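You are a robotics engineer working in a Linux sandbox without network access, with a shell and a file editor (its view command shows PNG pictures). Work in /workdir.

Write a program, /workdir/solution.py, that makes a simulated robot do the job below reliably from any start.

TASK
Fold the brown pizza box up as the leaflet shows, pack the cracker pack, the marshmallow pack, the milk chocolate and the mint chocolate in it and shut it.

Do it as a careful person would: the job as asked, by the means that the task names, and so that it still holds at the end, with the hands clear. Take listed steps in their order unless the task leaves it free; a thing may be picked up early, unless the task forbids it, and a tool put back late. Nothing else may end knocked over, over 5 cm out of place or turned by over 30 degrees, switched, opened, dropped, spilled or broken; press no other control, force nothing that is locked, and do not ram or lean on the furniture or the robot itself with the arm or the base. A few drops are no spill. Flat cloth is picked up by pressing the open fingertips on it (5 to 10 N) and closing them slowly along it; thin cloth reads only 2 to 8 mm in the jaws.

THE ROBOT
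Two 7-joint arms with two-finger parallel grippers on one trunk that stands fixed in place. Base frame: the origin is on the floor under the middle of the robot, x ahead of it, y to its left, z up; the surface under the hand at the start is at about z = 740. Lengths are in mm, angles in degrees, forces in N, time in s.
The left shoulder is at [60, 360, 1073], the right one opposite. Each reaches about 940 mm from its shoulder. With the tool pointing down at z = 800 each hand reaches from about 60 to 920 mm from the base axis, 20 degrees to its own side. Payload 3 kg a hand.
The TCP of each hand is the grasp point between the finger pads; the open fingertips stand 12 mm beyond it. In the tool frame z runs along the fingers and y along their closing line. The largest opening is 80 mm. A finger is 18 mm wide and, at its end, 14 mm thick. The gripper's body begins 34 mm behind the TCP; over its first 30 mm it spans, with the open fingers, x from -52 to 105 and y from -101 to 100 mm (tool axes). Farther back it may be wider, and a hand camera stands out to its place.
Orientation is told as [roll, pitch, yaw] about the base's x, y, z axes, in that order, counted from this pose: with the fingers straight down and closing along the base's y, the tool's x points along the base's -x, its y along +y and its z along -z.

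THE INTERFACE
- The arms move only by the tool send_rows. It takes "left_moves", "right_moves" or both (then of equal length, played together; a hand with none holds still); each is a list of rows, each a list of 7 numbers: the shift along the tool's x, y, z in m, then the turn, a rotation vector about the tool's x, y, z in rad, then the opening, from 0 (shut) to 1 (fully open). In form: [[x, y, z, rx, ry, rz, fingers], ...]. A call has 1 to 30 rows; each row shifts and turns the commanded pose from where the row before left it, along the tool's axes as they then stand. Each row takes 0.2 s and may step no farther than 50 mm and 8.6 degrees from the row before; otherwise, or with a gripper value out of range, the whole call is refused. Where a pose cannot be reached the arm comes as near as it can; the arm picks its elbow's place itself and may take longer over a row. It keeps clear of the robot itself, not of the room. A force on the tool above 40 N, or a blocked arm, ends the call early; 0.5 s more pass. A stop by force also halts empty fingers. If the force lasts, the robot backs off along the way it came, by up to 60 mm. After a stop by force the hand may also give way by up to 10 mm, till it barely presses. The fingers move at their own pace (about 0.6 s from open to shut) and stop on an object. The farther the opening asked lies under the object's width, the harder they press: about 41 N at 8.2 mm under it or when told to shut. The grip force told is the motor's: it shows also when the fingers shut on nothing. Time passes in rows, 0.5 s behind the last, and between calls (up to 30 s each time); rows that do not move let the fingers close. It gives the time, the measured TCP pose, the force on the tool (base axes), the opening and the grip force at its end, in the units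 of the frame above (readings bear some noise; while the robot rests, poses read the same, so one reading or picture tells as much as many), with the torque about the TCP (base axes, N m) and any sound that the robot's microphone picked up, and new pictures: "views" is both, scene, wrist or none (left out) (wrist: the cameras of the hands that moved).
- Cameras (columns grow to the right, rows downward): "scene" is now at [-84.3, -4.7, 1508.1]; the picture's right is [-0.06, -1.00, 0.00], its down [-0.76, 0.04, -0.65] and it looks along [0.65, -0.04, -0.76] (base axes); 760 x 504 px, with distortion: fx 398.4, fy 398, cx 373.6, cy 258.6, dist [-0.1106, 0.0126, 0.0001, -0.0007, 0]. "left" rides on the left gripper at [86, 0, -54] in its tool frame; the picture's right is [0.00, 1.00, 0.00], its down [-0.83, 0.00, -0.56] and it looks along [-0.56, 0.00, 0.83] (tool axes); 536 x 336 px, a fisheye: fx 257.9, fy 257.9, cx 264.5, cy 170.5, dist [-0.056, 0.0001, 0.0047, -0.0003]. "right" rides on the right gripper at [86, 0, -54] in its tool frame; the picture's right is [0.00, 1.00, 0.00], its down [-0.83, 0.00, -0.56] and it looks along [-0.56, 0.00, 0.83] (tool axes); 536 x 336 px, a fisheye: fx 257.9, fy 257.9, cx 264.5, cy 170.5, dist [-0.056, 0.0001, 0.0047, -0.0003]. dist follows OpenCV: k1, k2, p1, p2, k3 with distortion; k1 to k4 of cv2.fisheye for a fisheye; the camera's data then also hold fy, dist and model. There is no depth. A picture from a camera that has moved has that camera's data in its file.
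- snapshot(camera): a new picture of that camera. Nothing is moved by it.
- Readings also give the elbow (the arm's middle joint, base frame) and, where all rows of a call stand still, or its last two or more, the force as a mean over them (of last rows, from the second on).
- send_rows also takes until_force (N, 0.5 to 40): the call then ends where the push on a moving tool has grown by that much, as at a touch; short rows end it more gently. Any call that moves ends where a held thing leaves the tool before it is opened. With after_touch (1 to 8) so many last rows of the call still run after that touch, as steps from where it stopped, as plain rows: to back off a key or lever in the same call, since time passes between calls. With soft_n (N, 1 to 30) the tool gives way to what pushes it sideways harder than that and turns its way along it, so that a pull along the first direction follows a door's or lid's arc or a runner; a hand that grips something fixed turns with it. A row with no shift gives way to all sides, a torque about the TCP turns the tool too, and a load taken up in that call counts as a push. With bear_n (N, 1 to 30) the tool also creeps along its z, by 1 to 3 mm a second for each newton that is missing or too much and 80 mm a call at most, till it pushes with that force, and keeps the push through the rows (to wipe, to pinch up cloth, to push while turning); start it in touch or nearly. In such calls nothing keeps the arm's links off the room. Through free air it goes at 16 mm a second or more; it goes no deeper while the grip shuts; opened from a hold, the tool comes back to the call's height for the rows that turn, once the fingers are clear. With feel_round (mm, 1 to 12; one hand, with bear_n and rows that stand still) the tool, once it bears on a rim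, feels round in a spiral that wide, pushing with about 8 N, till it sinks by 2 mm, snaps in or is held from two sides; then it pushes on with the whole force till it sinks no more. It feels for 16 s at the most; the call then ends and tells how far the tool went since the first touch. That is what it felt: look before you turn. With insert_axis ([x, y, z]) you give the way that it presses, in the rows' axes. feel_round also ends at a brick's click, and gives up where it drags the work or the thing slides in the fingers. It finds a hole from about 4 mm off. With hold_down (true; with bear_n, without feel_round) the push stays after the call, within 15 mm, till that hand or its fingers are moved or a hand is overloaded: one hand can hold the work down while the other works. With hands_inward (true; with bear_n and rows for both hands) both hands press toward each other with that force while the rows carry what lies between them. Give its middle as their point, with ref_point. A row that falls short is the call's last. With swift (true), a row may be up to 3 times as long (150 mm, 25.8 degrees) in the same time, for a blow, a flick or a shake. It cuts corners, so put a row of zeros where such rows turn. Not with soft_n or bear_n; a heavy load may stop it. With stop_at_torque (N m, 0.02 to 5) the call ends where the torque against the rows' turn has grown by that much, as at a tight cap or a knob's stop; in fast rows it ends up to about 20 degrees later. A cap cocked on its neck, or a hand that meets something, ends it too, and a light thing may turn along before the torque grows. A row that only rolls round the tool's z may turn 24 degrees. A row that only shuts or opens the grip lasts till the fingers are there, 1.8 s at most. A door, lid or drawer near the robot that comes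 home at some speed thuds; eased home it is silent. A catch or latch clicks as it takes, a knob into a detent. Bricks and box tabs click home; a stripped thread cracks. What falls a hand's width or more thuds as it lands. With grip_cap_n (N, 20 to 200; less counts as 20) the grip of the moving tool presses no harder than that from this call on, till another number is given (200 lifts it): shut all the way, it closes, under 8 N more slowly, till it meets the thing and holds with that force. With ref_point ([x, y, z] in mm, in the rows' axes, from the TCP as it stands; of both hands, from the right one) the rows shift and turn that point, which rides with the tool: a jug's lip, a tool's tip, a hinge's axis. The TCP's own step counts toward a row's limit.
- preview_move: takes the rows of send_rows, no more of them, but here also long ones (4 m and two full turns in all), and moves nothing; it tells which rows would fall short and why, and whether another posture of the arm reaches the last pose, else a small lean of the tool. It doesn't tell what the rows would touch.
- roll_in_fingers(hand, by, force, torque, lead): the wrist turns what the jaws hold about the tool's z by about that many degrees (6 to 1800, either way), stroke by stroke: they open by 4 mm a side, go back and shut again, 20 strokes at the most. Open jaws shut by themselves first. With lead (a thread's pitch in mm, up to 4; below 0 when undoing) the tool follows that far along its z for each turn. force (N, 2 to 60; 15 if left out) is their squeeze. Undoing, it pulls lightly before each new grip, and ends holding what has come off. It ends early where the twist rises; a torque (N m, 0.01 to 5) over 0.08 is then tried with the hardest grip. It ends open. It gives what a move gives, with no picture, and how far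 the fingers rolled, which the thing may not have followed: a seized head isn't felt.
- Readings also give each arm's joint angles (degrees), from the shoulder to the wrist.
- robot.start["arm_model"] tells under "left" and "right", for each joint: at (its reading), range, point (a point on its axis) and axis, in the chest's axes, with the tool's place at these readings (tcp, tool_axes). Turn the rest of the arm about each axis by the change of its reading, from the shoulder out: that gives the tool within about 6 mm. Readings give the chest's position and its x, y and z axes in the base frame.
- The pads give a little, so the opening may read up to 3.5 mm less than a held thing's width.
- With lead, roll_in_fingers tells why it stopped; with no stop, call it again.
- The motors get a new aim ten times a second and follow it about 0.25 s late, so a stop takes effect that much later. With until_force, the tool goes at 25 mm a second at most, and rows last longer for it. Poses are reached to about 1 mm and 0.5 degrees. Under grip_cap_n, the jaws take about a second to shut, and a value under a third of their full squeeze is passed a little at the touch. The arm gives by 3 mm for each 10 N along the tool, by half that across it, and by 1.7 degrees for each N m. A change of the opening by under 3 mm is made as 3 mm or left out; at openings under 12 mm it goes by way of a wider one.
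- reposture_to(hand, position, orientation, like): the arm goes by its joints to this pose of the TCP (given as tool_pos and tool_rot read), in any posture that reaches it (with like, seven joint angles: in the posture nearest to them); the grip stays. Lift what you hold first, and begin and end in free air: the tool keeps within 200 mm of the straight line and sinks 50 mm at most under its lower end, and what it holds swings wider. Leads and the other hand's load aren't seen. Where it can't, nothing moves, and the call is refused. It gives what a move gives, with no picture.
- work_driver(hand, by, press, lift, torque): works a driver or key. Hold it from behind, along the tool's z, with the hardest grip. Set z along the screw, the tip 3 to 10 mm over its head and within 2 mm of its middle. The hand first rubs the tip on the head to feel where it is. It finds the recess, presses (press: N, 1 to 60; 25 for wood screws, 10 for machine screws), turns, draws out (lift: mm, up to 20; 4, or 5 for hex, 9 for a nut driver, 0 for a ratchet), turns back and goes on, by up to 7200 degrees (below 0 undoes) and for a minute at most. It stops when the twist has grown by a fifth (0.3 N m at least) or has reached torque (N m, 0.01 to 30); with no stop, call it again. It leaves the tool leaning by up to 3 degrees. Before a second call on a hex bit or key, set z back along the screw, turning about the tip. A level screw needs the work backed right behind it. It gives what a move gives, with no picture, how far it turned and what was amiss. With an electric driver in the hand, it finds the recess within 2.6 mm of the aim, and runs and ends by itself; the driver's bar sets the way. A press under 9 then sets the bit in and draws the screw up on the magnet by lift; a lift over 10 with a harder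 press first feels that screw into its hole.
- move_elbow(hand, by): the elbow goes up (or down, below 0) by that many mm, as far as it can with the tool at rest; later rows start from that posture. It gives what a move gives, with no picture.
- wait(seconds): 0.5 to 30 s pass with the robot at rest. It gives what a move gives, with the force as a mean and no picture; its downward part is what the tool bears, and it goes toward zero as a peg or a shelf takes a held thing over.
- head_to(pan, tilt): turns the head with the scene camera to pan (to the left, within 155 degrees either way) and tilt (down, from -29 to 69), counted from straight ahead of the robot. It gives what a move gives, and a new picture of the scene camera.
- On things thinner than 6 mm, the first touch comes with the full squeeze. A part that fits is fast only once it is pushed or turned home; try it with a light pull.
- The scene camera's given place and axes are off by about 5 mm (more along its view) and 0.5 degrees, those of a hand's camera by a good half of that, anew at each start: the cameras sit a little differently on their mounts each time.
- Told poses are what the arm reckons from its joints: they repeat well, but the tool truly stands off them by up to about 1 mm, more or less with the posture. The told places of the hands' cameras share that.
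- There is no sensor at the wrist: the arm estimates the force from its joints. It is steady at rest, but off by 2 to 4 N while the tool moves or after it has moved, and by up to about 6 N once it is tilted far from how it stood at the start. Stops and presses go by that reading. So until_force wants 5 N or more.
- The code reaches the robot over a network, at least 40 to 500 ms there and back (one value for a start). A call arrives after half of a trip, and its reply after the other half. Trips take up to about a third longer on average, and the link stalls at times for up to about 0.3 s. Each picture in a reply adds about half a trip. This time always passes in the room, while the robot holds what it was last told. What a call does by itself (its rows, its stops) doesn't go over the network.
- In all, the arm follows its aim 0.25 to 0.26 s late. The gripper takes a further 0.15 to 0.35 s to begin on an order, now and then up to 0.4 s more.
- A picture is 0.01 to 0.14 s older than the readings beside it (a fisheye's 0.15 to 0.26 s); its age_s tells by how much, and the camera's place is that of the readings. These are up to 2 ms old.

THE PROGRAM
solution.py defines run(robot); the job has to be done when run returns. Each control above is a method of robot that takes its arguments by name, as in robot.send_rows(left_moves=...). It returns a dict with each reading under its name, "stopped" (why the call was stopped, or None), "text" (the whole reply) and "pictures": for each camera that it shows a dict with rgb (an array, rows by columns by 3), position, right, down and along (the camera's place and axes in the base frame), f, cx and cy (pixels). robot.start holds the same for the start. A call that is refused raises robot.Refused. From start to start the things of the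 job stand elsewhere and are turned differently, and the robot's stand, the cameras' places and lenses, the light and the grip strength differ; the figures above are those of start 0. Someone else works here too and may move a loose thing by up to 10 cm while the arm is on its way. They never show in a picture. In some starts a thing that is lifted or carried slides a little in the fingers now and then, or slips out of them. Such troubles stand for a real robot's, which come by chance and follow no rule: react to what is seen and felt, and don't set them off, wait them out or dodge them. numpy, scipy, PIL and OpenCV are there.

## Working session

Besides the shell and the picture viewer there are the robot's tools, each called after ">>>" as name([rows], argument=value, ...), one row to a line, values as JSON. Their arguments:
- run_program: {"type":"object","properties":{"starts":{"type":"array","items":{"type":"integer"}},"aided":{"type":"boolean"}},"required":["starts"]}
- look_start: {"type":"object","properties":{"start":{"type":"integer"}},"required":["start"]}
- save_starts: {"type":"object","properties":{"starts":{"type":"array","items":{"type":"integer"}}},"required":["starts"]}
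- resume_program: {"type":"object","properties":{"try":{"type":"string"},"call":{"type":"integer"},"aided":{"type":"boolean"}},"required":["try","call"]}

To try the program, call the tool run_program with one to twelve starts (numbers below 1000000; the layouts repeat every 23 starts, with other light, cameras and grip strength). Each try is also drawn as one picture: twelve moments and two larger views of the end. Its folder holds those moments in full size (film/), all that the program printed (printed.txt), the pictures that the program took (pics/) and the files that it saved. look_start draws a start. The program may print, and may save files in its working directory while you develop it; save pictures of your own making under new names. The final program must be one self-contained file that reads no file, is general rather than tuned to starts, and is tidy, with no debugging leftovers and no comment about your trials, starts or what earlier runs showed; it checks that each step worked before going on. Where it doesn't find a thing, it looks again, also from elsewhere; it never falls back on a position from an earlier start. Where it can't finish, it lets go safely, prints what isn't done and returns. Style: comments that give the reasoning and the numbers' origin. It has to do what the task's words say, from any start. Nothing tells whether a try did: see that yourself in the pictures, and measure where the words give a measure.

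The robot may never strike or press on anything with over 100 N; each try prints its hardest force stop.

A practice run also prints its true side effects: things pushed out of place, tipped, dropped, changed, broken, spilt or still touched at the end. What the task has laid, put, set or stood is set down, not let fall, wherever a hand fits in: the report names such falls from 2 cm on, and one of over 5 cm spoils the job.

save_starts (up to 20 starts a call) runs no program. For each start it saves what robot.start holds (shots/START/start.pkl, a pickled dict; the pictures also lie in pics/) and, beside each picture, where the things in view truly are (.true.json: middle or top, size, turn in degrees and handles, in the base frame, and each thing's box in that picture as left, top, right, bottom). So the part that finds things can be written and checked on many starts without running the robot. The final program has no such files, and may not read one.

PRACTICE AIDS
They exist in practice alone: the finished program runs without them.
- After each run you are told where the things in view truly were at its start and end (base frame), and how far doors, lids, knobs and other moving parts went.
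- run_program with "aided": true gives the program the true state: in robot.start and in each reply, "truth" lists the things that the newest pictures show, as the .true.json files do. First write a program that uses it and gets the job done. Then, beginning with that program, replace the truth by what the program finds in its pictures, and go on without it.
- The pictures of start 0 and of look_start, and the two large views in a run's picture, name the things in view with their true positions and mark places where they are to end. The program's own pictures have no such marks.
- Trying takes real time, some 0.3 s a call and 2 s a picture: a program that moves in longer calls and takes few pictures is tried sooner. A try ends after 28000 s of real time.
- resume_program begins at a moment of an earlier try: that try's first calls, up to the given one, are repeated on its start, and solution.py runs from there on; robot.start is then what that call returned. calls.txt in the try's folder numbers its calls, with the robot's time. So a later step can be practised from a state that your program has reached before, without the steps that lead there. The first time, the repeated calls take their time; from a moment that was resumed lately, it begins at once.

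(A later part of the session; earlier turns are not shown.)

```bash
cd /workdir; ls runs | tail -12; for s in 219 108; do echo "=== $s"; awk '/>> roll_in/{f=1} f' runs/072_start$s/log.txt | cut -c1-220 | head -90; done
```

```text
071_start200
071_start204
071_start209
071_start217
072_start102
072_start105
072_start107
072_start108
072_start110
072_start111
072_start209
072_start219
=== 219
    >> roll_in
195 t391 L6 | [0, -110, 92] F[0, 0, 2] o39.8 | [7, 217, 18] F[-1, -1, 14] o79.5 
196 t393 L5 | [0, -99, 86] F[0, -1, 2] o39.6 | [7, 217, 18] F[-1, -1, 13] o79.5 
197 t395 L5 | [1, -93, 73] F[1, 1, 4] o37.0 | [7, 217, 18] F[-1, -1, 14] o79.5 
198 t397 L6 | [1, -89, 60] F[0, 2, 10] o37.4 | [7, 217, 18] F[0, -1, 14] o79.5 
199 t399 L6 | [1, -75, 57] F[1, 0, 5] o36.7 | [7, 217, 18] F[-1, -1, 14] o79.5 
200 t400 L4 | [0, -68, 56] F[1, 0, 4] o44.5 | [7, 217, 18] F[-1, -1, 13] o79.5 
201 t402 L4 | [1, -67, 48] F[2, 0, 6] o44.7 | [7, 217, 18] F[-1, -1, 14] o79.5 
202 t403 R3 | [1, -67, 48] F[1, 0, 6] o44.7 | [6, 215, 110] F[-1, -1, 0] o79.7 
203 t405 L4 | [1, -68, 41] F[1, 0, 7] o39.5 | [6, 215, 110] F[-1, -1, 0] o79.7 
204 t406 L4 | [1, -71, 33] F[0, 2, 4] o32.2 | [6, 215, 110] F[-1, -1, 0] o79.7 stopped in row 4 (left hand): the held thing left the tool; the commanded p
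205 t408 L4R4 | [0, -72, 30] F[1, 2, 6] o31.9 | [6, 215, 110] F[-1, -1, 0] o79.7 
        true [90.5, 98.3, 46.8, 90.5, 90.5, 90.3, 90.0] tab [-49.3, 7.9] ([-182.6, 115.8, 8.0], np.float64(-66.1), 0) 
207 t410 L4 | [0, -73, 30] F[1, 0, 5] o32.3 | [6, 215, 110] F[-2, -1, 0] o79.7 
        true [90.5, 98.1, 50.2, 90.5, 90.5, 90.0, 90.0] tab [-51.5, 6.5] ([-182.6, 115.8, 8.0], np.float64(-66.1), 0) 
209 t411 L4 | [0, -73, 22] F[1, -1, 6] o32.9 | [6, 215, 110] F[-1, -1, -1] o79.7 
        true [90.5, 97.8, 54.7, 90.5, 90.5, 90.0, 90.0] tab [-54.6, 4.8] ([-182.6, 115.8, 8.0], np.float64(-66.1), 0) 
211 t413 L4 | [0, -76, 22] F[0, 0, 3] o27.6 | [6, 215, 110] F[-1, -1, 0] o79.7 
        true [88.7, 94.4, 65.5, 89.7, 89.7, 89.5, 89.5] tab [-60.4, 3.5] ([-182.6, 115.8, 8.0], np.float64(-66.1), 0) 
213 t416 L4 | [0, -80, 21] F[0, 0, 3] o20.4 | [6, 215, 110] F[-2, -1, 0] o79.7 
        true [89.9, 75.6, 92.6, 88.5, 88.6, 90.0, 89.7] tab [-67.3, 3.3] ([-182.6, 115.8, 8.0], np.float64(-66.1), 0) 
215 t418 L4 | [0, -81, 22] F[1, 1, 1] o14.6 | [6, 215, 110] F[-2, -1, 0] o79.7 
        true [89.3, 71.5, 101.7, 88.2, 88.2, 89.6, 89.6] tab [-71.6, 3.2] ([-182.6, 115.8, 8.0], np.float64(-66.1), 0) 
217 t420 L4 | [1, -81, 19] F[-2, -1, 15] o14.8 | [6, 214, 110] F[-2, -1, -1] o79.7 
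        true [89.3, 71.6, 101.6, 88.2, 88.2, 89.6, 89.6] tab [-71.6, 3.2] ([-182.6, 115.8, 8.0], np.float64(-66.1), 0) 
219 t421 L4 | [1, -81, 19] F[-2, -2, 14] o13.3 | [6, 214, 110] F[-1, -1, -1] o79.7 
        true [89.4, 70.6, 103.8, 88.2, 88.2, 89.7, 89.7] tab [-72.7, 3.2] ([-182.6, 115.8, 8.0], np.float64(-66.1), 0) 
221 t424 L4 | [1, -81, 19] F[0, 1, 2] o16.8 | [6, 215, 110] F[-2, -1, 0] o79.7 
        true [89.4, 70.3, 104.6, 88.2, 88.2, 89.7, 89.6] tab [-73.1, 3.2] ([-182.6, 115.8, 8.0], np.float64(-66.1), 0) 
223 t426 L4 | [1, -80, 19] F[-6, -3, 28] o20.9 | [6, 214, 110] F[-2, -1, 0] o79.7 
        true [89.4, 71.3, 103.4, 88.3, 88.3, 89.7, 89.6] tab [-72.9, 3.1] ([-182.6, 115.8, 8.0], np.float64(-66.1), 0) 
225 t428 L5 | [0, -77, 21] F[1, 0, 1] o23.8 | [6, 215, 110] F[-1, -1, 0] o79.7 
        true [89.3, 70.9, 103.5, 88.3, 88.3, 89.6, 89.6] tab [-72.7, 3.2] ([-182.6, 115.8, 8.0], np.float64(-66.1), 0) 
227 t430 L4 | [0, -79, 22] F[1, 0, 2] o16.9 | [6, 215, 110] F[-1, -1, 0] o79.7 
        true [89.4, 70.8, 103.2, 88.2, 88.2, 89.6, 89.6] tab [-72.3, 3.2] ([-182.6, 115.8, 8.0], np.float64(-66.1), 0) 
229 t431 L4 | [0, -80, 22] F[1, 1, 1] o14.4 | [7, 216, 110] F[-2, -1, 0] o79.7 
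        true [89.3, 71.2, 102.2, 88.2, 88.2, 89.6, 89.6] tab [-71.8, 3.2] ([-182.6, 115.8, 8.0], np.float64(-66.1), 0) 
231 t433 L4 | [0, -80, 18] F[-4, 0, 16] o15.0 | [7, 216, 110] F[-2, -1, 0] o79.7 
        true [89.3, 71.6, 101.5, 88.2, 88.2, 89.6, 89.6] tab [-71.6, 3.2] ([-182.6, 115.8, 8.0], np.float64(-66.1), 0) 
233 t435 L4 | [0, -81, 18] F[-1, -1, 14] o13.7 | [7, 216, 110] F[-2, -1, 0] o79.7 
        true [89.4, 70.9, 103.1, 88.3, 88.3, 89.6, 89.6] tab [-72.3, 3.2] ([-182.6, 115.8, 8.0], np.float64(-66.1), 0) 
235 t438 L4 | [0, -81, 19] F[1, 1, 2] o16.7 | [7, 216, 110] F[-2, -2, 1] o79.7 
        true [89.4, 70.8, 103.2, 88.2, 88.2, 89.6, 89.6] tab [-72.3, 3.2] ([-182.6, 115.8, 8.0], np.float64(-66.1), 0) 
237 t439 L4 | [1, -81, 18] F[-4, -4, 25] o20.6 | [7, 215, 111] F[-2, -2, 1] o79.7 
        true [89.3, 71.9, 102.0, 88.3, 88.3, 89.6, 89.6] tab [-72.2, 3.1] ([-182.6, 115.8, 8.0], np.float64(-66.1), 0) 
239 t442 L5 | [0, -76, 22] F[1, 0, 0] o20.9 | [7, 215, 110] F[-1, -2, 0] o79.7 
        true [88.6, 77.0, 89.0, 88.4, 88.4, 89.5, 89.5] tab [-65.5, 4.0] ([-182.6, 115.8, 8.0], np.float64(-66.1), 0) 
241 t444 L4 | [0, -79, 22] F[1, 1, 1] o19.3 | [7, 215, 110] F[-1, -2, 0] o79.7 
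        true [89.0, 75.0, 95.2, 88.3, 88.3, 89.6, 89.6] tab [-69.0, 3.3] ([-182.6, 115.8, 8.0], np.float64(-66.1), 0) 
243 t445 L4 | [0, -81, 23] F[1, 1, 1] o15.5 | [7, 215, 110] F[-2, -2, 0] o79.7 
        true [89.1, 73.0, 98.8, 88.2, 88.2, 89.5, 89.5] tab [-70.4, 3.3] ([-182.6, 115.8, 8.0], np.float64(-66.1), 0) 
245 t447 L4 | [0, -80, 19] F[-2, -2, 14] o15.8 | [7, 215, 111] F[-2, -2, 0] o79.7 
        true [89.1, 73.0, 98.9, 88.3, 88.3, 89.6, 89.6] tab [-70.5, 3.2] ([-182.6, 115.8, 8.0], np.float64(-66.1), 0) 
247 t449 L4 | [1, -81, 19] F[-2, -3, 12] o14.1 | [7, 215, 111] F[-1, -2, 0] o79.7 
        true [89.3, 71.5, 101.8, 88.2, 88.2, 89.6, 89.6] tab [-71.7, 3.2] ([-182.6, 115.8, 8.0], np.float64(-66.1), 0) 
249 t452 L4 | [1, -81, 19] F[1, 0, 2] o16.5 | [7, 215, 110] F[-1, -1, 0] o79.7 
        true [89.4, 70.7, 103.5, 88.2, 88.2, 89.6, 89.6] tab [-72.5, 3.2] ([-182.6, 115.8, 8.0], np.float64(-66.1), 0) 
251 t454 L4 | [1, -80, 18] F[-5, -4, 26] o21.6 | [7, 215, 111] F[-1, -2, 0] o79.7 
        true [89.4, 71.8, 102.3, 88.3, 88.3, 89.6, 89.6] tab [-72.4, 3.1] ([-182.6, 115.8, 8.0], np.float64(-66.1), 0) 
253 t455 L5 | [0, -76, 22] F[1, -1, 2] o22.1 | [7, 215, 111] F[-1, -2, 0] o79.7 
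        true [88.7, 75.1, 91.8, 88.2, 88.2, 89.5, 89.5] tab [-66.3, 4.0] ([-182.6, 115.8, 8.0], np.float64(-66.1), 0) 
255 t457 L4 | [0, -78, 22] F[1, 0, 2] o19.3 | [7, 215, 110] F[-1, -2, 0] o79.7 
        true [89.0, 75.1, 95.1, 88.3, 88.3, 89.7, 89.7] tab [-69.0, 3.3] ([-182.6, 115.8, 8.0], np.float64(-66.1), 0) 
257 t459 L4 | [0, -80, 24] F[1, 1, 2] o15.0 | [7, 215, 110] F[-1, -2, 0] o79.7 
        true [89.2, 72.2, 100.4, 88.2, 88.3, 89.5, 89.5] tab [-71.1, 3.2] ([-182.6, 115.8, 8.0], np.float64(-66.1), 0) 
259 t461 L4 | [0, -80, 19] F[-1, -1, 14] o15.4 | [7, 215, 111] F[-1, -2, 0] o79.7 
        true [89.2, 72.2, 100.4, 88.2, 88.2, 89.5, 89.5] tab [-71.1, 3.2] ([-182.6, 115.8, 8.0], np.float64(-66.1), 0) 
261 t463 L4 | [1, -81, 19] F[-2, -3, 15] o10.1 | [7, 215, 111] F[-1, -2, 0] o79.7 
        true [89.8, 69.5, 109.1, 88.3, 88.3, 89.6, 89.6] tab [-76.3, 3.0] ([-182.6, 115.8, 8.0], np.float64(-66.1), 0) 
263 t466 L4 | [1, -81, 19] F[0, 1, 3] o17.2 | [7, 215, 110] F[-1, -2, 0] o79.7 
        true [89.5, 70.3, 105.2, 88.3, 88.3, 89.6, 89.6] tab [-73.6, 3.1] ([-182.6, 115.8, 8.0], np.float64(-66.1), 0) 
265 t468 L4 | [1, -81, 19] F[-6, -2, 27] o21.1 | [7, 215, 111] F[-1, -2, 0] o79.7 
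        true [89.6, 70.9, 104.5, 88.3, 88.3, 89.7, 89.7] tab [-73.5, 3.0] ([-182.6, 115.8, 8.0], np.float64(-66.1), 0) 
267 t470 L2 | [0, -83, 25] F[1, 2, 2] o74.6 | [7, 215, 110] F[0, -1, -1] o79.7 
        true [89.5, 70.4, 105.0, 88.3, 88.3, 89.6, 89.6] tab [-73.5, 3.1] ([-182.6, 115.8, 8.0], np.float64(-66.1), 0) 
269 t471 L3 | [0, -65, 114] F[0, 0, 1] o79.7 | [7, 215, 110] F[-1, -1, -1] o79.7 
    >> look
270 t472 L1R1 | [0, -65, 120] F[0, 1, 1] o79.7 | [7, 215, 119] F[-1, -2, -2] o79.7 
271 t474 L7R7 | [-131, 40, 233] F[0, 1, 2] o79.7 | [130, 40, 232] F[0, 1, 0] o79.7 
272 t476 reposture_to left | [-130, 39, 232] F[-1, 1, 2] o79.7 | [130, 40, 232] F[0, 0, 0] o79.7 [-57, 32, 92, 133, -40, 56, -28] 
273 t476 reposture_to right | [-130, 39, 232] F[0, 1, 2] o79.7 | [130, 40, 232] F[0, 0, 0] o79.7 [-69, 44, 98, 137, -51, 63, -30] 
274 snapshot left
275 snapshot right
      >> locate
275 t476 ['fold_front'] box [445, -35, -89] err [0.5, 0.6, -0.5] share [0.66] true {'right side': 88, 'right back ear': 84, 'right front ear': 90, 'front wall': 90, 'left side': 88, 'left back ear': 87, 'wall top': 70, '
  >> let_go
276 t479 L3R3 | [-130, 41, 232] F[-1, 1, 2] o79.7 | [131, 39, 232] F[0, 0, 0] o79.7 
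277 t480 L1R1 | [-130, 41, 232] F[0, 1, 2] o79.7 | [131, 39, 232] F[0, 0, 0] o79.7 
278 t484 reposture_to left | [-433, 36, 300] F[1, 2, 1] o79.7 | [131, 39, 232] F[-1, 1, 0] o79.7 [-5, -22, 0, 146, 0, 55, -6] 
279 t488 reposture_to right | [-433, 36, 300] F[1, 0, 1] o79.7 | [366, 15, 300] F[-1, 0, -1] o79.7 [-6, -21, 0, 146, 0, 56, -6] 
=== 108
    >> roll_in
177 t349 L6 | [0, -111, 93] F[0, -2, 1] o39.7 | [8, 218, 18] F[-1, 1, 15] o79.4 
178 t351 L5 | [0, -99, 87] F[0, -2, 2] o39.7 | [8, 218, 18] F[-1, 1, 14] o79.4 
179 t353 L5 | [1, -95, 74] F[-1, -1, 5] o37.0 | [8, 218, 18] F[-1, 1, 14] o79.4 
180 t355 L6 | [1, -90, 60] F[-3, 0, 8] o37.5 | [8, 218, 18] F[-1, 1, 14] o79.4 
181 t357 L6 | [1, -76, 57] F[0, -3, 5] o36.7 | [8, 218, 18] F[-1, 1, 14] o79.4 
182 t358 L4 | [1, -71, 59] F[-1, -4, 8] o44.3 | [8, 218, 18] F[-1, 1, 15] o79.4 
183 t360 L4 | [0, -68, 48] F[0, 0, 4] o44.8 | [8, 218, 18] F[-1, 1, 14] o79.4 
184 t361 R3 | [0, -68, 48] F[1, -1, 4] o44.8 | [7, 216, 110] F[0, -1, 0] o79.9 
185 t362 L4 | [0, -69, 41] F[-1, 0, 7] o40.0 | [7, 216, 110] F[0, -1, 0] o79.9 
186 t364 L4 | [0, -72, 32] F[0, 3, 7] o32.1 | [7, 216, 110] F[0, -1, 0] o79.9 
        true [90.6, 98.2, 44.2, 90.5, 90.4, 91.4, 91.0] tab [-47.4, 9.2] ([-284.7, 200.9, 8.0], np.float64(-105.4), 0) 
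188 t366 L4 | [0, -73, 31] F[1, 0, 1] o32.9 | [6, 216, 110] F[0, -1, 0] o79.9 
        true [90.5, 98.1, 48.8, 90.5, 90.3, 90.4, 90.2] tab [-50.5, 7.1] ([-284.7, 200.9, 8.0], np.float64(-105.4), 0) 
190 t367 L4 | [1, -74, 24] F[0, -1, 6] o32.7 | [7, 216, 110] F[0, -1, 0] o79.9 
        true [90.5, 98.1, 53.6, 90.4, 90.3, 90.0, 90.0] tab [-54.0, 5.0] ([-284.7, 200.9, 8.0], np.float64(-105.4), 0) 
192 t369 L4 | [1, -77, 24] F[0, 1, 6] o27.0 | [7, 216, 110] F[0, -1, 0] o79.9 
        true [89.1, 96.0, 62.7, 89.9, 89.9, 89.6, 89.6] tab [-59.4, 3.5] ([-284.7, 200.9, 8.0], np.float64(-105.4), 0) 
194 t371 L4 | [1, -79, 25] F[-1, 2, 6] o21.9 | [6, 216, 110] F[0, -1, 0] o79.9 
        true [90.5, 79.3, 85.4, 88.8, 88.8, 90.1, 90.0] tab [-64.3, 3.3] ([-284.7, 200.9, 8.0], np.float64(-105.4), 0) 
196 t373 L4 | [0, -81, 24] F[-1, 1, 3] o14.9 | [6, 216, 110] F[0, -1, 0] o79.9 
        true [89.2, 72.3, 100.0, 88.2, 88.2, 89.5, 89.5] tab [-70.9, 3.2] ([-284.7, 200.9, 8.0], np.float64(-105.4), 0) 
198 t375 L4 | [1, -82, 18] F[-2, 0, 9] o15.9 | [6, 216, 110] F[0, -1, 0] o79.9 
        true [89.2, 72.6, 99.5, 88.2, 88.2, 89.6, 89.5] tab [-70.7, 3.2] ([-284.7, 200.9, 8.0], np.float64(-105.4), 0) 
200 t377 L4 | [0, -82, 18] F[-2, 1, 10] o13.0 | [6, 216, 110] F[1, -1, 0] o79.9 
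        true [89.5, 70.2, 104.7, 88.3, 88.2, 89.6, 89.7] tab [-73.1, 3.2] ([-284.7, 200.9, 8.0], np.float64(-105.4), 0) 
202 t379 L4 | [0, -82, 18] F[-1, 0, 2] o17.3 | [7, 216, 110] F[1, -1, 0] o79.9 
        true [89.5, 70.2, 105.8, 88.3, 88.3, 89.7, 89.7] tab [-74.0, 3.1] ([-284.7, 200.9, 8.0], np.float64(-105.4), 0) 
204 t381 L4 | [1, -81, 18] F[-6, -3, 19] o21.3 | [6, 216, 110] F[1, -1, 0] o79.9 
        true [89.6, 70.8, 105.1, 88.3, 88.3, 89.7, 89.7] tab [-73.9, 3.0] ([-284.7, 200.9, 8.0], np.float64(-105.4), 0) 
206 t382 L5 | [0, -78, 23] F[-1, 1, 1] o21.3 | [7, 216, 110] F[1, 0, 0] o79.9 
        true [89.5, 70.5, 105.4, 88.3, 88.3, 89.6, 89.6] tab [-73.9, 3.0] ([-284.7, 200.9, 8.0], np.float64(-105.4), 0) 
208 t384 L4 | [0, -80, 23] F[-1, 0, 1] o17.3 | [7, 216, 110] F[1, 0, 0] o79.9 
        true [89.5, 70.1, 105.6, 88.3, 88.3, 89.6, 89.6] tab [-73.8, 3.1] ([-284.7, 200.9, 8.0], np.float64(-105.4), 0) 
210 t387 L4 | [0, -82, 24] F[-1, 0, 1] o14.3 | [6, 216, 110] F[1, 0, 0] o79.9 
        true [89.3, 71.2, 102.2, 88.2, 88.2, 89.7, 89.7] tab [-71.8, 3.2] ([-284.7, 200.9, 8.0], np.float64(-105.4), 0) 
212 t388 L4 | [1, -81, 18] F[-2, 1, 7] o15.1 | [7, 216, 110] F[1, 0, 0] o79.9 
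        true [89.3, 71.8, 101.1, 88.2, 88.2, 89.7, 89.6] tab [-71.4, 3.2] ([-284.7, 200.9, 8.0], np.float64(-105.4), 0) 
214 t391 L4 | [1, -82, 18] F[-2, -3, 9] o9.2 | [6, 216, 110] F[1, 0, 0] o79.9 
        true [90.0, 71.1, 109.0, 88.4, 88.4, 89.6, 89.6] tab [-77.5, 2.8] ([-284.7, 200.9, 8.0], np.float64(-105.4), 0) 
216 t393 L4 | [1, -82, 18] F[0, -1, 1] o17.0 | [7, 216, 110] F[1, 0, 0] o79.9 
        true [89.7, 73.3, 105.5, 88.5, 88.5, 89.6, 89.6] tab [-76.3, 2.6] ([-284.7, 200.9, 8.0], np.float64(-105.4), 0) 
218 t395 L4 | [1, -81, 17] F[-2, -2, 14] o21.1 | [6, 216, 110] F[1, 0, 0] o79.9  heard: click, click
        true [90.5, 81.1, 97.9, 88.8, 88.8, 90.6, 90.6] tab [-76.2, 1.5] ([-284.7, 200.9, 8.0], np.float64(-105.4), 0) 
220 t396 L2 | [0, -84, 25] F[0, -1, 1] o75.6 | [6, 216, 110] F[1, 0, 0] o79.9 
        true [89.5, 81.5, 97.6, 88.8, 88.8, 89.6, 89.6] tab [-76.3, 1.6] ([-284.7, 200.9, 8.0], np.float64(-105.4), 0) 
222 t398 L3 | [0, -66, 113] F[-1, 0, -1] o79.4 | [6, 216, 110] F[1, 0, 1] o79.9 
    >> look
223 t399 L1R1 | [0, -65, 121] F[-1, 1, 1] o79.4 | [7, 216, 120] F[0, -1, 0] o79.9 
224 t401 L7R7 | [-130, 40, 233] F[0, 0, 0] o79.4 | [130, 40, 231] F[0, 1, 0] o79.9 
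225 t402 reposture_to left | [-130, 40, 232] F[-1, 1, 0] o79.4 | [130, 40, 231] F[1, 1, 0] o79.9 [-31, 35, 74, 116, -40, 60, -22] 
226 t403 reposture_to right | [-130, 40, 232] F[-1, 0, 1] o79.4 | [130, 40, 232] F[0, 1, 0] o79.9 [-72, 25, 88, 132, -33, 52, -58] 
227 snapshot left
228 snapshot right
      >> locate
228 t403 ['fold_front'] box [501, -112, -85] err [-0.3, -1.3, -0.2] share [0.7] true {'right back ear': 83, 'right side': 89, 'left back ear': 86, 'left side': 89, 'right front ear': 90, 'left front ear': 90, 'inner wall
  >> let_go
229 t405 L3R3 | [-129, 40, 232] F[-1, 0, 1] o79.4 | [131, 41, 232] F[0, 1, 0] o79.9 
230 t406 L1R1 | [-129, 40, 232] F[-1, 0, 1] o79.4 | [131, 41, 232] F[0, 0, 0] o79.9 
231 t409 reposture_to left | [-513, 15, 300] F[0, 0, 0] o79.4 | [131, 41, 232] F[1, 1, 1] o79.9 [-6, -22, 0, 146, 0, 55, -6] 
232 t412 reposture_to right | [-513, 15, 300] F[-1, 0, 0] o79.4 | [284, -57, 300] F[2, 1, 0] o79.9 [-6, -22, 0, 146, 0, 55, -6] 
```

```bash
cd /workdir; cat dev/p4.py | sed -n 1,520p
```

```text
# ---------------------------------------------------------------------------------------------------
# The job
# ---------------------------------------------------------------------------------------------------
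# Where each pack goes, in this order: x, y, the direction of its length and the height of its underside.  The floor
# has no room for all four and the fingers, so the chocolates lie on the big packs, 43 mm high under a lid at 46.
# Then its bounds, which keep it clear of the wings (x = 73), the flap (y = -72), the ears and the other packs.
Place = namedtuple('Place', 'x y yaw level half_width front back')
PLACES = {'cracker pack': Place(0, 45, 0, 3, 70, 13.5, 78), 'marshmallow pack': Place(0, -26, 90, 3, 38, -69, 18),
          'milk chocolate': Place(0, 45, 0, 25, 70, 13.5, 78), 'mint chocolate': Place(0, -26, 90, 27, 70, -69, 78)}
OVER_WALLS = 64                     # the walls are 50 mm high, and a pack may sag in the jaws
SHUT = {'back': 87, 'lid': 93, 'flap': 86}
SPRUNG = {'back': 50, 'lid': 50, 'flap': 55}        # a lid whose flap has not caught
ASIDE = {hand: Pose(vec(470, -400 * k, TABLE_Z + 300), DOWN, 80) for hand, k in SIDE.items()}


class Job:
    def __init__(self, robot):
        self.robot, self.arms = robot, Arms(robot)
        self.mounts = {camera: np.zeros(6) for camera in ('scene', *HANDS)}
        self.card = {}              # the card's colour in each camera
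        self.box = self.table = self.places = None
        self.folds = {}             # the angle of each crease that is not flat
        self.packs = {}             # the frame under each pack
        self.packed = set()
        self.views = []

    def insist(self, act, has_worked, goes=3):
        """Repeats a step till it is seen to have worked.  Each go starts from what the last look showed."""
        for _ in range(goes):
            try:
                act()
            except Trouble as trouble:
                print(f'Letting go, since {trouble}.')
                self.let_go()
            if has_worked():
                return
        raise Trouble(f'it did not work in {goes} goes')

    # ---- Moving ----

    def go(self, hand, *poses, **options):
        """One hand through poses in the box frame."""
        self.arms.move({hand: [self.box.pose(pose) for pose in poses]}, **options)

    def go_together(self, hands, at, *points, **options):
        """The hands through the poses at(hand, *point) in the box frame."""
        self.arms.move({hand: [self.box.pose(at(hand, *point)) for point in points] for hand in hands}, **options)

    def rise(self, hands, height):
        lifts = {hand: TABLE_Z + height - self.arms.aim[hand].p[2] for hand in hands}
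        with contextlib.suppress(OutOfReach):       # as near as it gets is high enough
            self.arms.move({hand: [raised(self.arms.aim[hand], up)] for hand, up in lifts.items() if up > 1})

    def fly(self, hand, pose, elbow_out=True):
        """To a high pose in the base frame, well above all that lies on the table."""
        self.rise([hand], 160)
        if not self.arms.reposture(hand, pose, elbow_out):
            # A long turn of the wrist may be refused; by way of the hand's place at the side it is two short ones.
            self.rise([hand], 260)
            self.arms.reposture(hand, ASIDE[hand], False)
            if not self.arms.reposture(hand, pose, elbow_out):
                self.arms.move({hand: [pose]})

    def stand_aside(self, *hands):
        """Out of the other hand's way and of the scene camera's view."""
        for hand in hands:
            if np.linalg.norm(self.arms.aim[hand].p - ASIDE[hand].p) > 5:
                self.fly(hand, ASIDE[hand], elbow_out=False)

    def let_go(self):
        """Sets down a pack, opens the hands wide, since folded card springs after them, and draws them out.
        Fingers that are shut on nothing stay so, lest they shove the box."""
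        hand, self.arms.carrying = self.arms.carrying, None
        if hand:
            self.arms.lower(hand, raised(self.arms.aim[hand], TABLE_Z + 18 - self.arms.aim[hand].p[2]), 10)
        opened = {hand: self.arms.aim[hand]._replace(opening=80 * (self.arms.opening(hand) > 1)) for hand in HANDS}
        self.arms.move({hand: [pose] for hand, pose in opened.items()}, rows=3, grip_cap_n=200)
        with contextlib.suppress(Trouble):
            self.arms.move({hand: [drawn_back(pose, 50 * (pose.p[2] < TABLE_Z + 200))] for hand, pose in opened.items()}, 10)

    def feel_table(self, poses):
        """How much higher to aim poses whose fingertips touch the table by reckoning, so that they truly do.  The
        reckoning is off by up to 1.7 mm and a stretched arm stays 2 mm above its aim: too much for card of 3 mm."""
        def heights():
            return {hand: self.arms.measured(hand).p[2] - self.box.pose(pose).p[2] for hand, pose in poses.items()}

        self.go_together(poses, lambda hand, up: raised(poses[hand], up), (4.5,), step=20)
        lag = {hand: height - 4.5 for hand, height in heights().items()}
        self.go_together(poses, lambda hand, up: raised(poses[hand], up - lag[hand]), (-0.5,), step=0.7)
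        if max(heights().values()) > 2.5:
            raise Trouble('a finger came down on the card')
        return {hand: height - lag[hand] for hand, height in heights().items()}

    def check_pinch(self, hands, thickness=3):
        if any(abs(self.arms.opening(hand) - thickness) > 1 + thickness / 4 for hand in hands):
            raise Trouble('the jaws do not hold the card')

    def clamp(self, pose, thickness=9.5):
        """The left hand takes a wall; the finished front wall has three layers."""
        self.go('left', drawn_back(pose, 90), drawn_back(pose, 60))
        self.go('left', pose, step=15)
        self.go('left', pose._replace(opening=0), rows=2)
        self.check_pinch(['left'], thickness)

    def set_box(self, frame):
        """Notes a new place of the box, and so of what is packed in it."""
        self.packs.update({name: self.box.carry(self.packs[name], frame) for name in self.packed})
        self.box = frame

    def drag(self, pose, goal):
        self.arms.move({'left': [frame.pose(pose._replace(opening=0)) for frame in between_frames(self.box, goal, 10)[1:]]})
        self.set_box(goal)

    def keep_place(self, place, anyway=False):
        """Brings the box back if it has got far from the place where the arms reach it, or too near to a loose pack."""
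        crowded = any(self.gap(name, finger_room(self.box)) < 3 for name in self.packs.keys() - self.packed)
        if anyway or crowded or apart(self.box, place, 100) > 35:
            if self.angle('left side') > 70:
                pose = hand_at((-FLOOR_X, 0, 20), -Z, -Y, 34)
                self.clamp(pose, 3)
                self.drag(pose, place)
                self.go('left', pose, rows=2)
            elif max(map(self.angle, PANELS)) < 10:
                self.carry(place)
            self.look()

    # ---- Seeing ----

    def view(self, camera):
        return View(camera, self.robot.snapshot(camera=camera)['pictures'][camera], self.mounts[camera])

    def find_blank(self):
        """Finds the flat blank with the scene camera, turning the head if need be."""
        self.stand_aside(*HANDS)
        for pan, tilt in ((-5, 50), (-25, 55), (15, 45)):
            self.robot.head_to(pan=pan, tilt=tilt)
            scene = self.view('scene')
            frame = search_box([scene], Frame(550, -50, TABLE_Z, -90), {}, 300, range(-120, 121, 3))
            frame, _, counts = fit_box([scene], frame, {}, reach=12)
            if share_met(counts) > 0.4:
                return scene, frame
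        raise Trouble('the blank is nowhere to be seen')

    def calibrate(self, frame):
        """The cameras sit up to 11 mm off their told places.  Two views from each hand, turned 120 degrees against
        each other, tell these errors apart from the blank's place."""
        x, y, _ = frame.out((0, 40, 0))
        views = []
        for ahead, yaw in ((-80, 30), (60, 150)):
            poses = {hand: Pose(vec(min(x, 560) + ahead, y - 170 * k, TABLE_Z + 190), turn(Z, k * yaw) @ DOWN, 80)
                     for hand, k in SIDE.items()}
            if views:
                self.arms.move({hand: [pose] for hand, pose in poses.items()})
            else:
                for hand, pose in poses.items():
                    self.fly(hand, pose)
            self.arms.wait(0.5)
            views += [self.view(hand) for hand in HANDS]
        frame = search_box(views, frame, {}, 120, range(-30, 31, 2))
        mounts = {hand: np.zeros(6) for hand in HANDS}
        for reach in (12, 7):
            frame, _, counts = fit_box(views, frame, {}, mounts=mounts, reach=reach)
        self.mounts.update(mounts)
        return views, frame, share_met(counts)

    def survey(self):
        """Calibrates the cameras on the blank and finds the table's corner and the packs."""
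        for _ in range(3):
            self.mounts = {camera: np.zeros(6) for camera in self.mounts}
            scene, rough = self.find_blank()
            views, self.box, share = self.calibrate(rough)
            if share < 0.5 or apart(rough, self.box) > 40:      # hidden, or moved between the pictures
                continue
            self.mounts['scene'][:3] = (self.box.origin - rough.origin) @ scene.told_axes
            scene.remount(self.mounts['scene'])
            self.box, _, _ = fit_box(views + [scene], self.box, {}, mounts=self.mounts)
            self.card = {view.name: card_colour(view, self.box) for view in views + [scene]}
            self.table = next(filter(None, (find_table(view, self.box) for view in [scene] + views)), None)
            if self.table:
                self.places = plan_places(self.table)
                self.find_packs(PACKS, scene)
                return
        raise Trouble('the blank or the table was not made out')

    def find_packs(self, names, scene=None):
        """Seeks the packs all over the table: with the scene camera, then from above with the left hand's."""
        missing = list(names)
        for spot in (None, (520, 150), (700, 250), (680, -30)):
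            if spot:
                self.fly('left', Pose(vec(*spot, TABLE_Z + 240), turn(Z, -30) @ DOWN, 80), elbow_out=False)
                view = self.view('left')
            elif scene:
                view = scene
            else:
                self.stand_aside(*HANDS)
                view = self.view('scene')
            for name in list(missing):
                found = find_pack(view, self.card[view.name], name, Frame(680, 50, TABLE_Z, 0), 420, 2)
                if found:
                    self.packs[name] = Frame(*found.origin[:2], top_at(found.origin, self.supports()), found.yaw)
                    missing.remove(name)
            if not missing:
                return
            self.stand_aside('right')
        raise Trouble('not found: ' + ', '.join(missing))

    def flat_in(self, view, name):
        """The frame of a pack that lies flat near the camera, or None.  One picture does not tell a pack's height,
        so it is taken to lie on whatever is under it."""
        last, supports = self.packs[name], self.supports()
        for level in sorted({TABLE_Z} | {frame.origin[2] + size[2] for frame, size in supports}):
            found = find_pack(view, self.card[view.name], name, Frame(*last.origin[:2], level, last.yaw), 170)
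            if found and np.linalg.norm((found.origin - view.eye)[:2]) < 220 and top_at(found.origin, supports) == level:
                return Frame(*found.origin, last.yaw + wrap(found.yaw - last.yaw, 180))
        return None

    def see_packs(self, hand):
        """Brings up to date the loose packs that lie flat near the hand's camera.  Gives those that it sees."""
        view = self.view(hand)
        loose = [name for name, last in self.packs.items() if name not in self.packed and not last.tilt]
        seen = {name: found for name in loose if (found := self.flat_in(view, name))}
        self.packs.update(seen)
        return seen

    def look_round(self, name):
        """Finds a pack that may have fallen askew, from four sides.  If it is not there, seeks it all over the table."""
        around = Frame(*self.packs[name].origin[:2], TABLE_Z, 0)
        hand = min(HANDS, key=lambda hand: np.linalg.norm(SHOULDER[hand] - around.origin))
        self.stand_aside(*set(HANDS) - {hand})
        views = []
        for twist in (75, -5, -85, -165):           # most of joint 7's range
            side = turn(Z, -SIDE[hand] * twist) @ unit((SHOULDER[hand] - around.origin) * (1, 1, 0))
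            pose = within_reach(hand, hand_at(around.origin + 25 * side + 140 * Z, -Z, side, 80))
            if views:
                self.arms.move({hand: [pose]})
            else:
                self.fly(hand, pose, elbow_out=False)
            views.append(self.view(hand))
        flat = list(filter(None, (self.flat_in(view, name) for view in views)))
        found = flat[0].toward(flat[2], 0.5) if len(flat) > 2 else fit_pack(views, self.card[hand], name, around)
        if not found:
            return self.find_packs([name])
        level = top_at(found.origin, self.supports())
        askew = found.tilt > 10 or found.origin[2] > level + 10
        self.packs[name] = found if askew else Frame(*found.origin[:2], level, found.yaw)

    def views_from_above(self, hands, up=0):
        """Takes the hands to their lookouts.  One that is out of reach of it looks from as near to it as it gets."""
        self.rise(hands, 120)
        goals = {hand: within_reach(hand, self.box.pose(raised(lookout(hand), up))) for hand in hands}
        self.arms.move({hand: [hand_at(goal.p - TIP * Z, -Z, self.arms.aim[hand].R[:, 0], 80)] for hand, goal in goals.items()})
        for hand, goal in goals.items():
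            self.fly(hand, goal)
        return [self.view(hand) for hand in hands]

    def look(self, hands=HANDS):
        """Finds the box anew with the hands' cameras; failing that, all over the table and with the scene camera too."""
        self.stand_aside(*set(HANDS) - set(hands))
        with contextlib.suppress(Trouble):
            self.views = self.views_from_above(hands)
            if self.locate():
                return
        self.stand_aside(*HANDS)
        self.views = [self.view('scene')] + self.views_from_above(hands, 70)
        if not self.locate(reach=270, turns=100):
            raise Trouble('the box is not to be seen')

    def locate(self, enough=0.25, reach=120, turns=45):
        """Fits the box to the views, both from where it should be and from where a search finds it.  Says whether
        it meets enough of the marks: over half at the right place and with the right creases, a fifth at a wrong one."""
        found = search_box(self.views, self.box, self.folds, reach, range(-turns, turns + 1, 2))
        frame, share = best_fit(self.views, (self.box, found), self.folds)
        if share > enough:
            self.set_box(frame)
        return share > enough

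    def locate_by_pack(self):
        """Under a lid that has sprung up, the box lies in shade and shows few edges.  But the pack that went in last
        shows again, and tells where to seek them.  Says whether it does."""
        name = list(PLACES)[-1]
        last = self.packs[name]
        found = next(filter(None, (find_pack(view, self.card[view.name], name, last, 170) for view in self.views)), None)
        if found:
            self.folds.update(SPRUNG)
            start = last.carry(self.box, Frame(*found.origin, last.yaw + wrap(found.yaw - last.yaw, 180)))
            self.set_box(best_fit(self.views, [start.moved(0, slid, 0) for slid in range(-8, 9, 4)], self.folds)[0])
            self.folds.update(measure_steep_lid(self.views, self.box, self.folds))
        return bool(found)

    def angle(self, name):
        return self.folds.get(name, 0)

    def measure(self, name, unclear=None):
        """A crease's angle in the last views.  Where they do not show it, it is taken as unclear, or as reckoned."""
        angle, quality = measure_fold(self.views, self.box, self.folds, name, range(0, 112, 3))
        if quality > (0.25 if abs(angle - self.angle(name)) < 40 else 0.35):        # a surprise needs more proof
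            self.box, self.folds, _ = fit_box(self.views, self.box, {**self.folds, name: angle}, [name], reach=3)
        elif unclear is not None:
            self.folds[name] = unclear
        return self.angle(name)

    # ---- Taking packs ----

    def supports(self):
        """What a pack may lie on besides the table: the floor and the lid of the folded box, and what is packed."""
        card = [block(self.box, FLOOR_X, -FLOOR_Y, FLAP_Y, 2 * HALF)] if self.folds else []
        return card + [(self.packs[name], PACKS[name]) for name in self.packed]

    def blocks_beside(self, name):
        return [(frame, PACKS[other]) for other, frame in self.packs.items() if other != name]

    def blocks_now(self, name):
        if not self.folds:
            return self.blocks_beside(name)
        inside = top_at(self.packs[name].origin, self.supports()) > TABLE_Z
        return self.blocks_beside(name) + (walls_around if inside else standing_box)(self.box)

    def blocks_later(self, name):
        """What will be in the hand's way when the packs go in."""
        return self.blocks_beside(name) + standing_box(self.box if self.folds else self.places[2])

    def gap(self, name, blocks):
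        return clearance(self.packs[name].out(footprint(name)), blocks).min()

    def grasp_for(self, name, margin=MARGIN):
        return best_grasp(name, self.packs[name], self.blocks_now(name), margin)

    def lies_handy(self, name):
        grasp = best_grasp(name, self.packs[name], self.blocks_later(name))[1]
        return grasp and grasp.plain

    def spot_for(self, name, grasp, keep_off):
        return free_spot(name, self.packs[name], grasp, self.table, keep_off, self.blocks_now(name), self.blocks_later(name))

    def held_frame(self, grasp):
        """The frame under a pack that is in this grasp."""
        aim = self.arms.aim[grasp.hand]
        axes = aim.R @ grasp.pose.R.T
        return Frame(*aim.p - axes @ grasp.pose.p, math.degrees(math.atan2(axes[1, 0], axes[0, 0])))

    def pick(self, name):
        """Looks at the pack from above its grasp, takes it and checks the jaws.  Gives the grasp."""
        sought, margin = False, MARGIN
        for _ in range(8):
            grasp, before = self.grasp_for(name, margin)[1] or self.grasp_for(name, 1)[1], self.packs[name]
            if not grasp:
                break
            hand, above = grasp.hand, raised(before.pose(grasp.pose), 85)
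            self.stand_aside(*set(HANDS) - {hand})
            if apart(self.held_frame(grasp), before, 100) > 100 or abs(self.arms.aim[hand].p[2] - above.p[2]) > 10:
                self.fly(hand, raised(above, 70), elbow_out=False)
            self.arms.move({hand: [above]}, 20)
            if name in self.see_packs(hand) or sought or before.tilt:   # glare may hide it from here
                if apart(before, self.packs[name], 40) > 8:
                    continue                        # the grasp is chosen anew
                if self.take(name, grasp):
                    return grasp._replace(twist=self.arms.reply[hand + '_joint angles'][6])
                margin += 3                         # something was in the way
            self.look_round(name)
            sought = True
        self.look_round(name)
        raise Trouble(f'the {name} could not be taken')

    def take(self, name, grasp):
        """Comes down over the pack and shuts the jaws gently.  Says whether they hold it."""
        hand, pack = grasp.hand, self.packs[name]
        pose = pack.pose(grasp.pose)
        self.arms.move({hand: [drawn_back(pose, 60) if pack.tilt else raised(pose, 32)]}, 15)
        if self.arms.lower(hand, pose, 12):
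            self.arms.move({hand: [pose._replace(opening=0)]}, grip_cap_n=20)
            # The pads give by up to 3.5 mm.  Jaws that stay 6 mm wider have met a corner.
            if grasp.width - 5 < self.arms.opening(hand) < max(pose.opening - 12, grasp.width + 6):
                self.arms.carrying = hand
                return True
            self.arms.move({hand: [pose]}, rows=2)
        return False

    def tip_level(self, name, grasp):
        """Lifts a tilted pack and tips it toward level.  The hand has room for 35 degrees; a pack on edge falls flat
        from 28.  Gives the grasp as told in the frame in which the pack will lie once it is let go."""
        pack, held = self.packs[name], self.arms.aim[grasp.hand]
        Q = turn(pack.about, -min(pack.tilt, 35))
        tipped = Pose(held.p, Q @ held.R, grasp.pose.opening)
        points = held.p + (pack.out(corners(name)) - held.p) @ Q.T
        flat = Frame(*points.mean(0)[:2], min(points[:, 2].min(), hand_points(tipped)[:, 2].min() - 4), pack.yaw)
        self.arms.move({grasp.hand: [raised(pose, OVER_WALLS)._replace(opening=0) for pose in (held, tipped)]}, 12)
        return grasp._replace(pose=Pose(flat.into(tipped.p), flat.axes.T @ tipped.R, tipped.opening))

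    def lay_aside(self, name, grasp, keep_off):
        """Lays the pack where it is out of the way and easy to take, lifting it no more than its way needs."""
        start = self.packs[name] = self.held_frame(grasp)
        goal, others = self.spot_for(name, grasp, keep_off)[1], self.blocks_now(name)
        way, held = between_frames(start, goal, 25), grasp.pose._replace(opening=0)
        low = np.concatenate([frame.out(np.vstack([footprint(name), hand_points(grasp.pose)])) for frame in way[1:-1] or way])
        up = next((up for up in (6, 31) if clearance(low + up * Z, others).min() > 3), OVER_WALLS)
        self.arms.move({grasp.hand: [raised(start.pose(held), up)]}, 8)
        self.arms.move({grasp.hand: [raised(frame.pose(held), up) for frame in way[1:]]})
        self.arms.move({grasp.hand: [raised(goal.pose(held), 6)]}, 10)
        self.arms.lower(grasp.hand, raised(goal.pose(held), 0.3), 10)

    def lay_in(self, name, grasp):
        """Brings the pack down to its place in the box.  Says whether it got there, or sat up on an edge."""
        place, held = PLACES[name], grasp.pose._replace(opening=0)
        # A pack is the same either way round; the hand goes in with its camera to the left or the front.
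        goal = self.box.moved(place.x, place.y, place.yaw).pose(held._replace(R=DOWN))
        self.arms.move({'left': [self.arms.aim['left']._replace(p=vec(*self.arms.aim['left'].p[:2], goal.p[2] + OVER_WALLS))]}, 12)
        # It comes in squarely over the side wall, not over the ears and the wings, which a falling pack would bend.
        beside = max(min(self.box.into(self.packs[name].origin)[0], 0), -2 * FLOOR_X) * self.box.axes[:, 0]
        self.arms.move({'left': [raised(goal._replace(p=goal.p + shift), OVER_WALLS) for shift in (beside, 0)]}, 25)
        self.arms.lower('left', raised(goal, place.level), 10)
        return self.arms.aim['left'].p[2] - goal.p[2] < place.level + 9

    def move_pack(self, name, keep_off, into_box=False):
        """Takes a pack, lays it in the box or, where that cannot be done, aside, and sees where it has come to lie."""
        grasp, slipped = self.pick(name), False
        try:
            if self.packs[name].tilt:
                grasp = self.tip_level(name, grasp)
            if not (into_box and grasp.plain and self.lay_in(name, grasp)):
                self.lay_aside(name, grasp, keep_off)
        except Slip:
            print(f'The {name} slipped out.')
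            slipped = True
        hand, self.packs[name], self.arms.carrying = grasp.hand, self.held_frame(grasp), None
        opened = self.arms.aim[hand]._replace(opening=min(80, max(grasp.width, self.arms.opening(hand)) + 7))
        self.arms.move({hand: [opened]}, rows=3)
        self.arms.move({hand: [drawn_back(opened, 45)]}, 12)
        self.arms.move({hand: [raised(self.arms.aim[hand], 40)._replace(opening=80)]}, grip_cap_n=200)
        if slipped or name not in self.see_packs(hand):
            self.look_round(name)

    # ---- Setting out ----

    def work_room(self):
        """All that the blank and the fingers will sweep over from now on."""
        walls, flap, shut = self.places
        y = edge_grips(self.box)[1]
        blocks = finger_room(walls)
        for frame in between_frames(self.box, walls, 18):
            blocks += [block(frame, *part, 50) for part in (
                (127, -140, 140), (80, -187, FLAP_Y + RIM), (115, LID_Y, FLAP_Y), (153, y - 16, y + 16))]
        return blocks + [block(frame, 85, -90, FLAP_Y + RIM + 25, 50)
                         for frame in between_frames(walls, flap, 25) + between_frames(flap, shut, 25)]

    def clear_packs(self):
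        """Moves each pack that is in the way of the folding or cannot be taken plainly, the easiest first."""
        room = self.work_room()
        for _ in range(12):
            to_move = {}
            for name in self.packs:
                if not self.lies_handy(name) or self.gap(name, room) < 7:
                    cost, grasp = self.grasp_for(name)
                    to_move[name] = cost + (self.spot_for(name, grasp, room)[0] if grasp else 0)
            if not to_move:
                return
            name = min(to_move, key=to_move.get)
            if to_move[name] == math.inf:       # hemmed in: its nearest neighbour has to go first
                name = min(set(self.packs) - {name}, key=lambda other: apart(self.packs[other], self.packs[name], 0))
            self.move_pack(name, room)
        raise Trouble('no room was found for the packs')

    def carry(self, goal):
        """Holds the flat blank between two fingertips on its side edges and brings it to the goal."""
        grips, _ = edge_grips(self.box)

        def at(hand, out, up):
            return raised(grips[hand]._replace(p=grips[hand].p + SIDE[hand] * out * X), up + level[hand])

        def squeeze():
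            return sum(SIDE[hand] * self.arms.force(hand) @ self.box.axes[:, 0] for hand in HANDS) / 2

        level = dict.fromkeys(HANDS, 0)
        self.go_together(HANDS, at, (6.5, 60))
        level = self.feel_table({hand: at(hand, 6.5, 0) for hand in HANDS})
        self.go_together(HANDS, at, (6.5, 0.7), step=2)
        idle = squeeze()
        # 2.5 mm into each edge gives about 7 N: enough to lift it, a third of what buckles the sides.
        self.go_together(HANDS, at, (-2.5, 0.7), step=1.5)
        self.go_together(HANDS, at, (-2.5, 5.7), step=2)
        if squeeze() - idle < 1.5:
            raise Trouble('the blank slipped from the fingertips')
        self.arms.move({hand: [frame.pose(at(hand, -2.5, 5.7)) for frame in between_frames(self.box, goal, 16)[1:]]
                        for hand in HANDS})
        self.box = goal
        self.go_together(HANDS, at, (-2.5, 1), step=2)
        self.go_together(HANDS, at, (6.5, 1), step=3)

    def set_out(self):
        """Clears the packs away and lays the blank square in front of the robot, its front end over the edge."""
        def act():
            self.clear_packs()
            planned = self.box
            self.look()
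            if apart(self.box, planned) < 15:       # else other packs may now be in its way
                self.carry(self.places[0])

        def has_worked():
            self.look()
            return apart(self.box, self.places[0], 100) < 9

        self.insist(act, has_worked, 5)

    # ---- Folding ----

    def buckle(self, rims, hands):
        """No finger gets under a rim that lies flat.  So fingertips push on the free edges till the creases buckle,
        and follow the edges up to 55 degrees.  From there the rims spring back to 27."""
        both = len(hands) == 2

        def go(*points, **options):
            self.go_together(hands, rims.finger, *points, **options)

        def push():
            return np.mean([self.arms.force(hand) @ self.box.axes @ rims.outward[hand] for hand in hands])

        def squeeze(x, z, wanted):
            # Two arms yield 1 mm each to at most 3.5 N; one arm against the other's hold 1 mm to 1.8 N.
            for _ in range(5):
```

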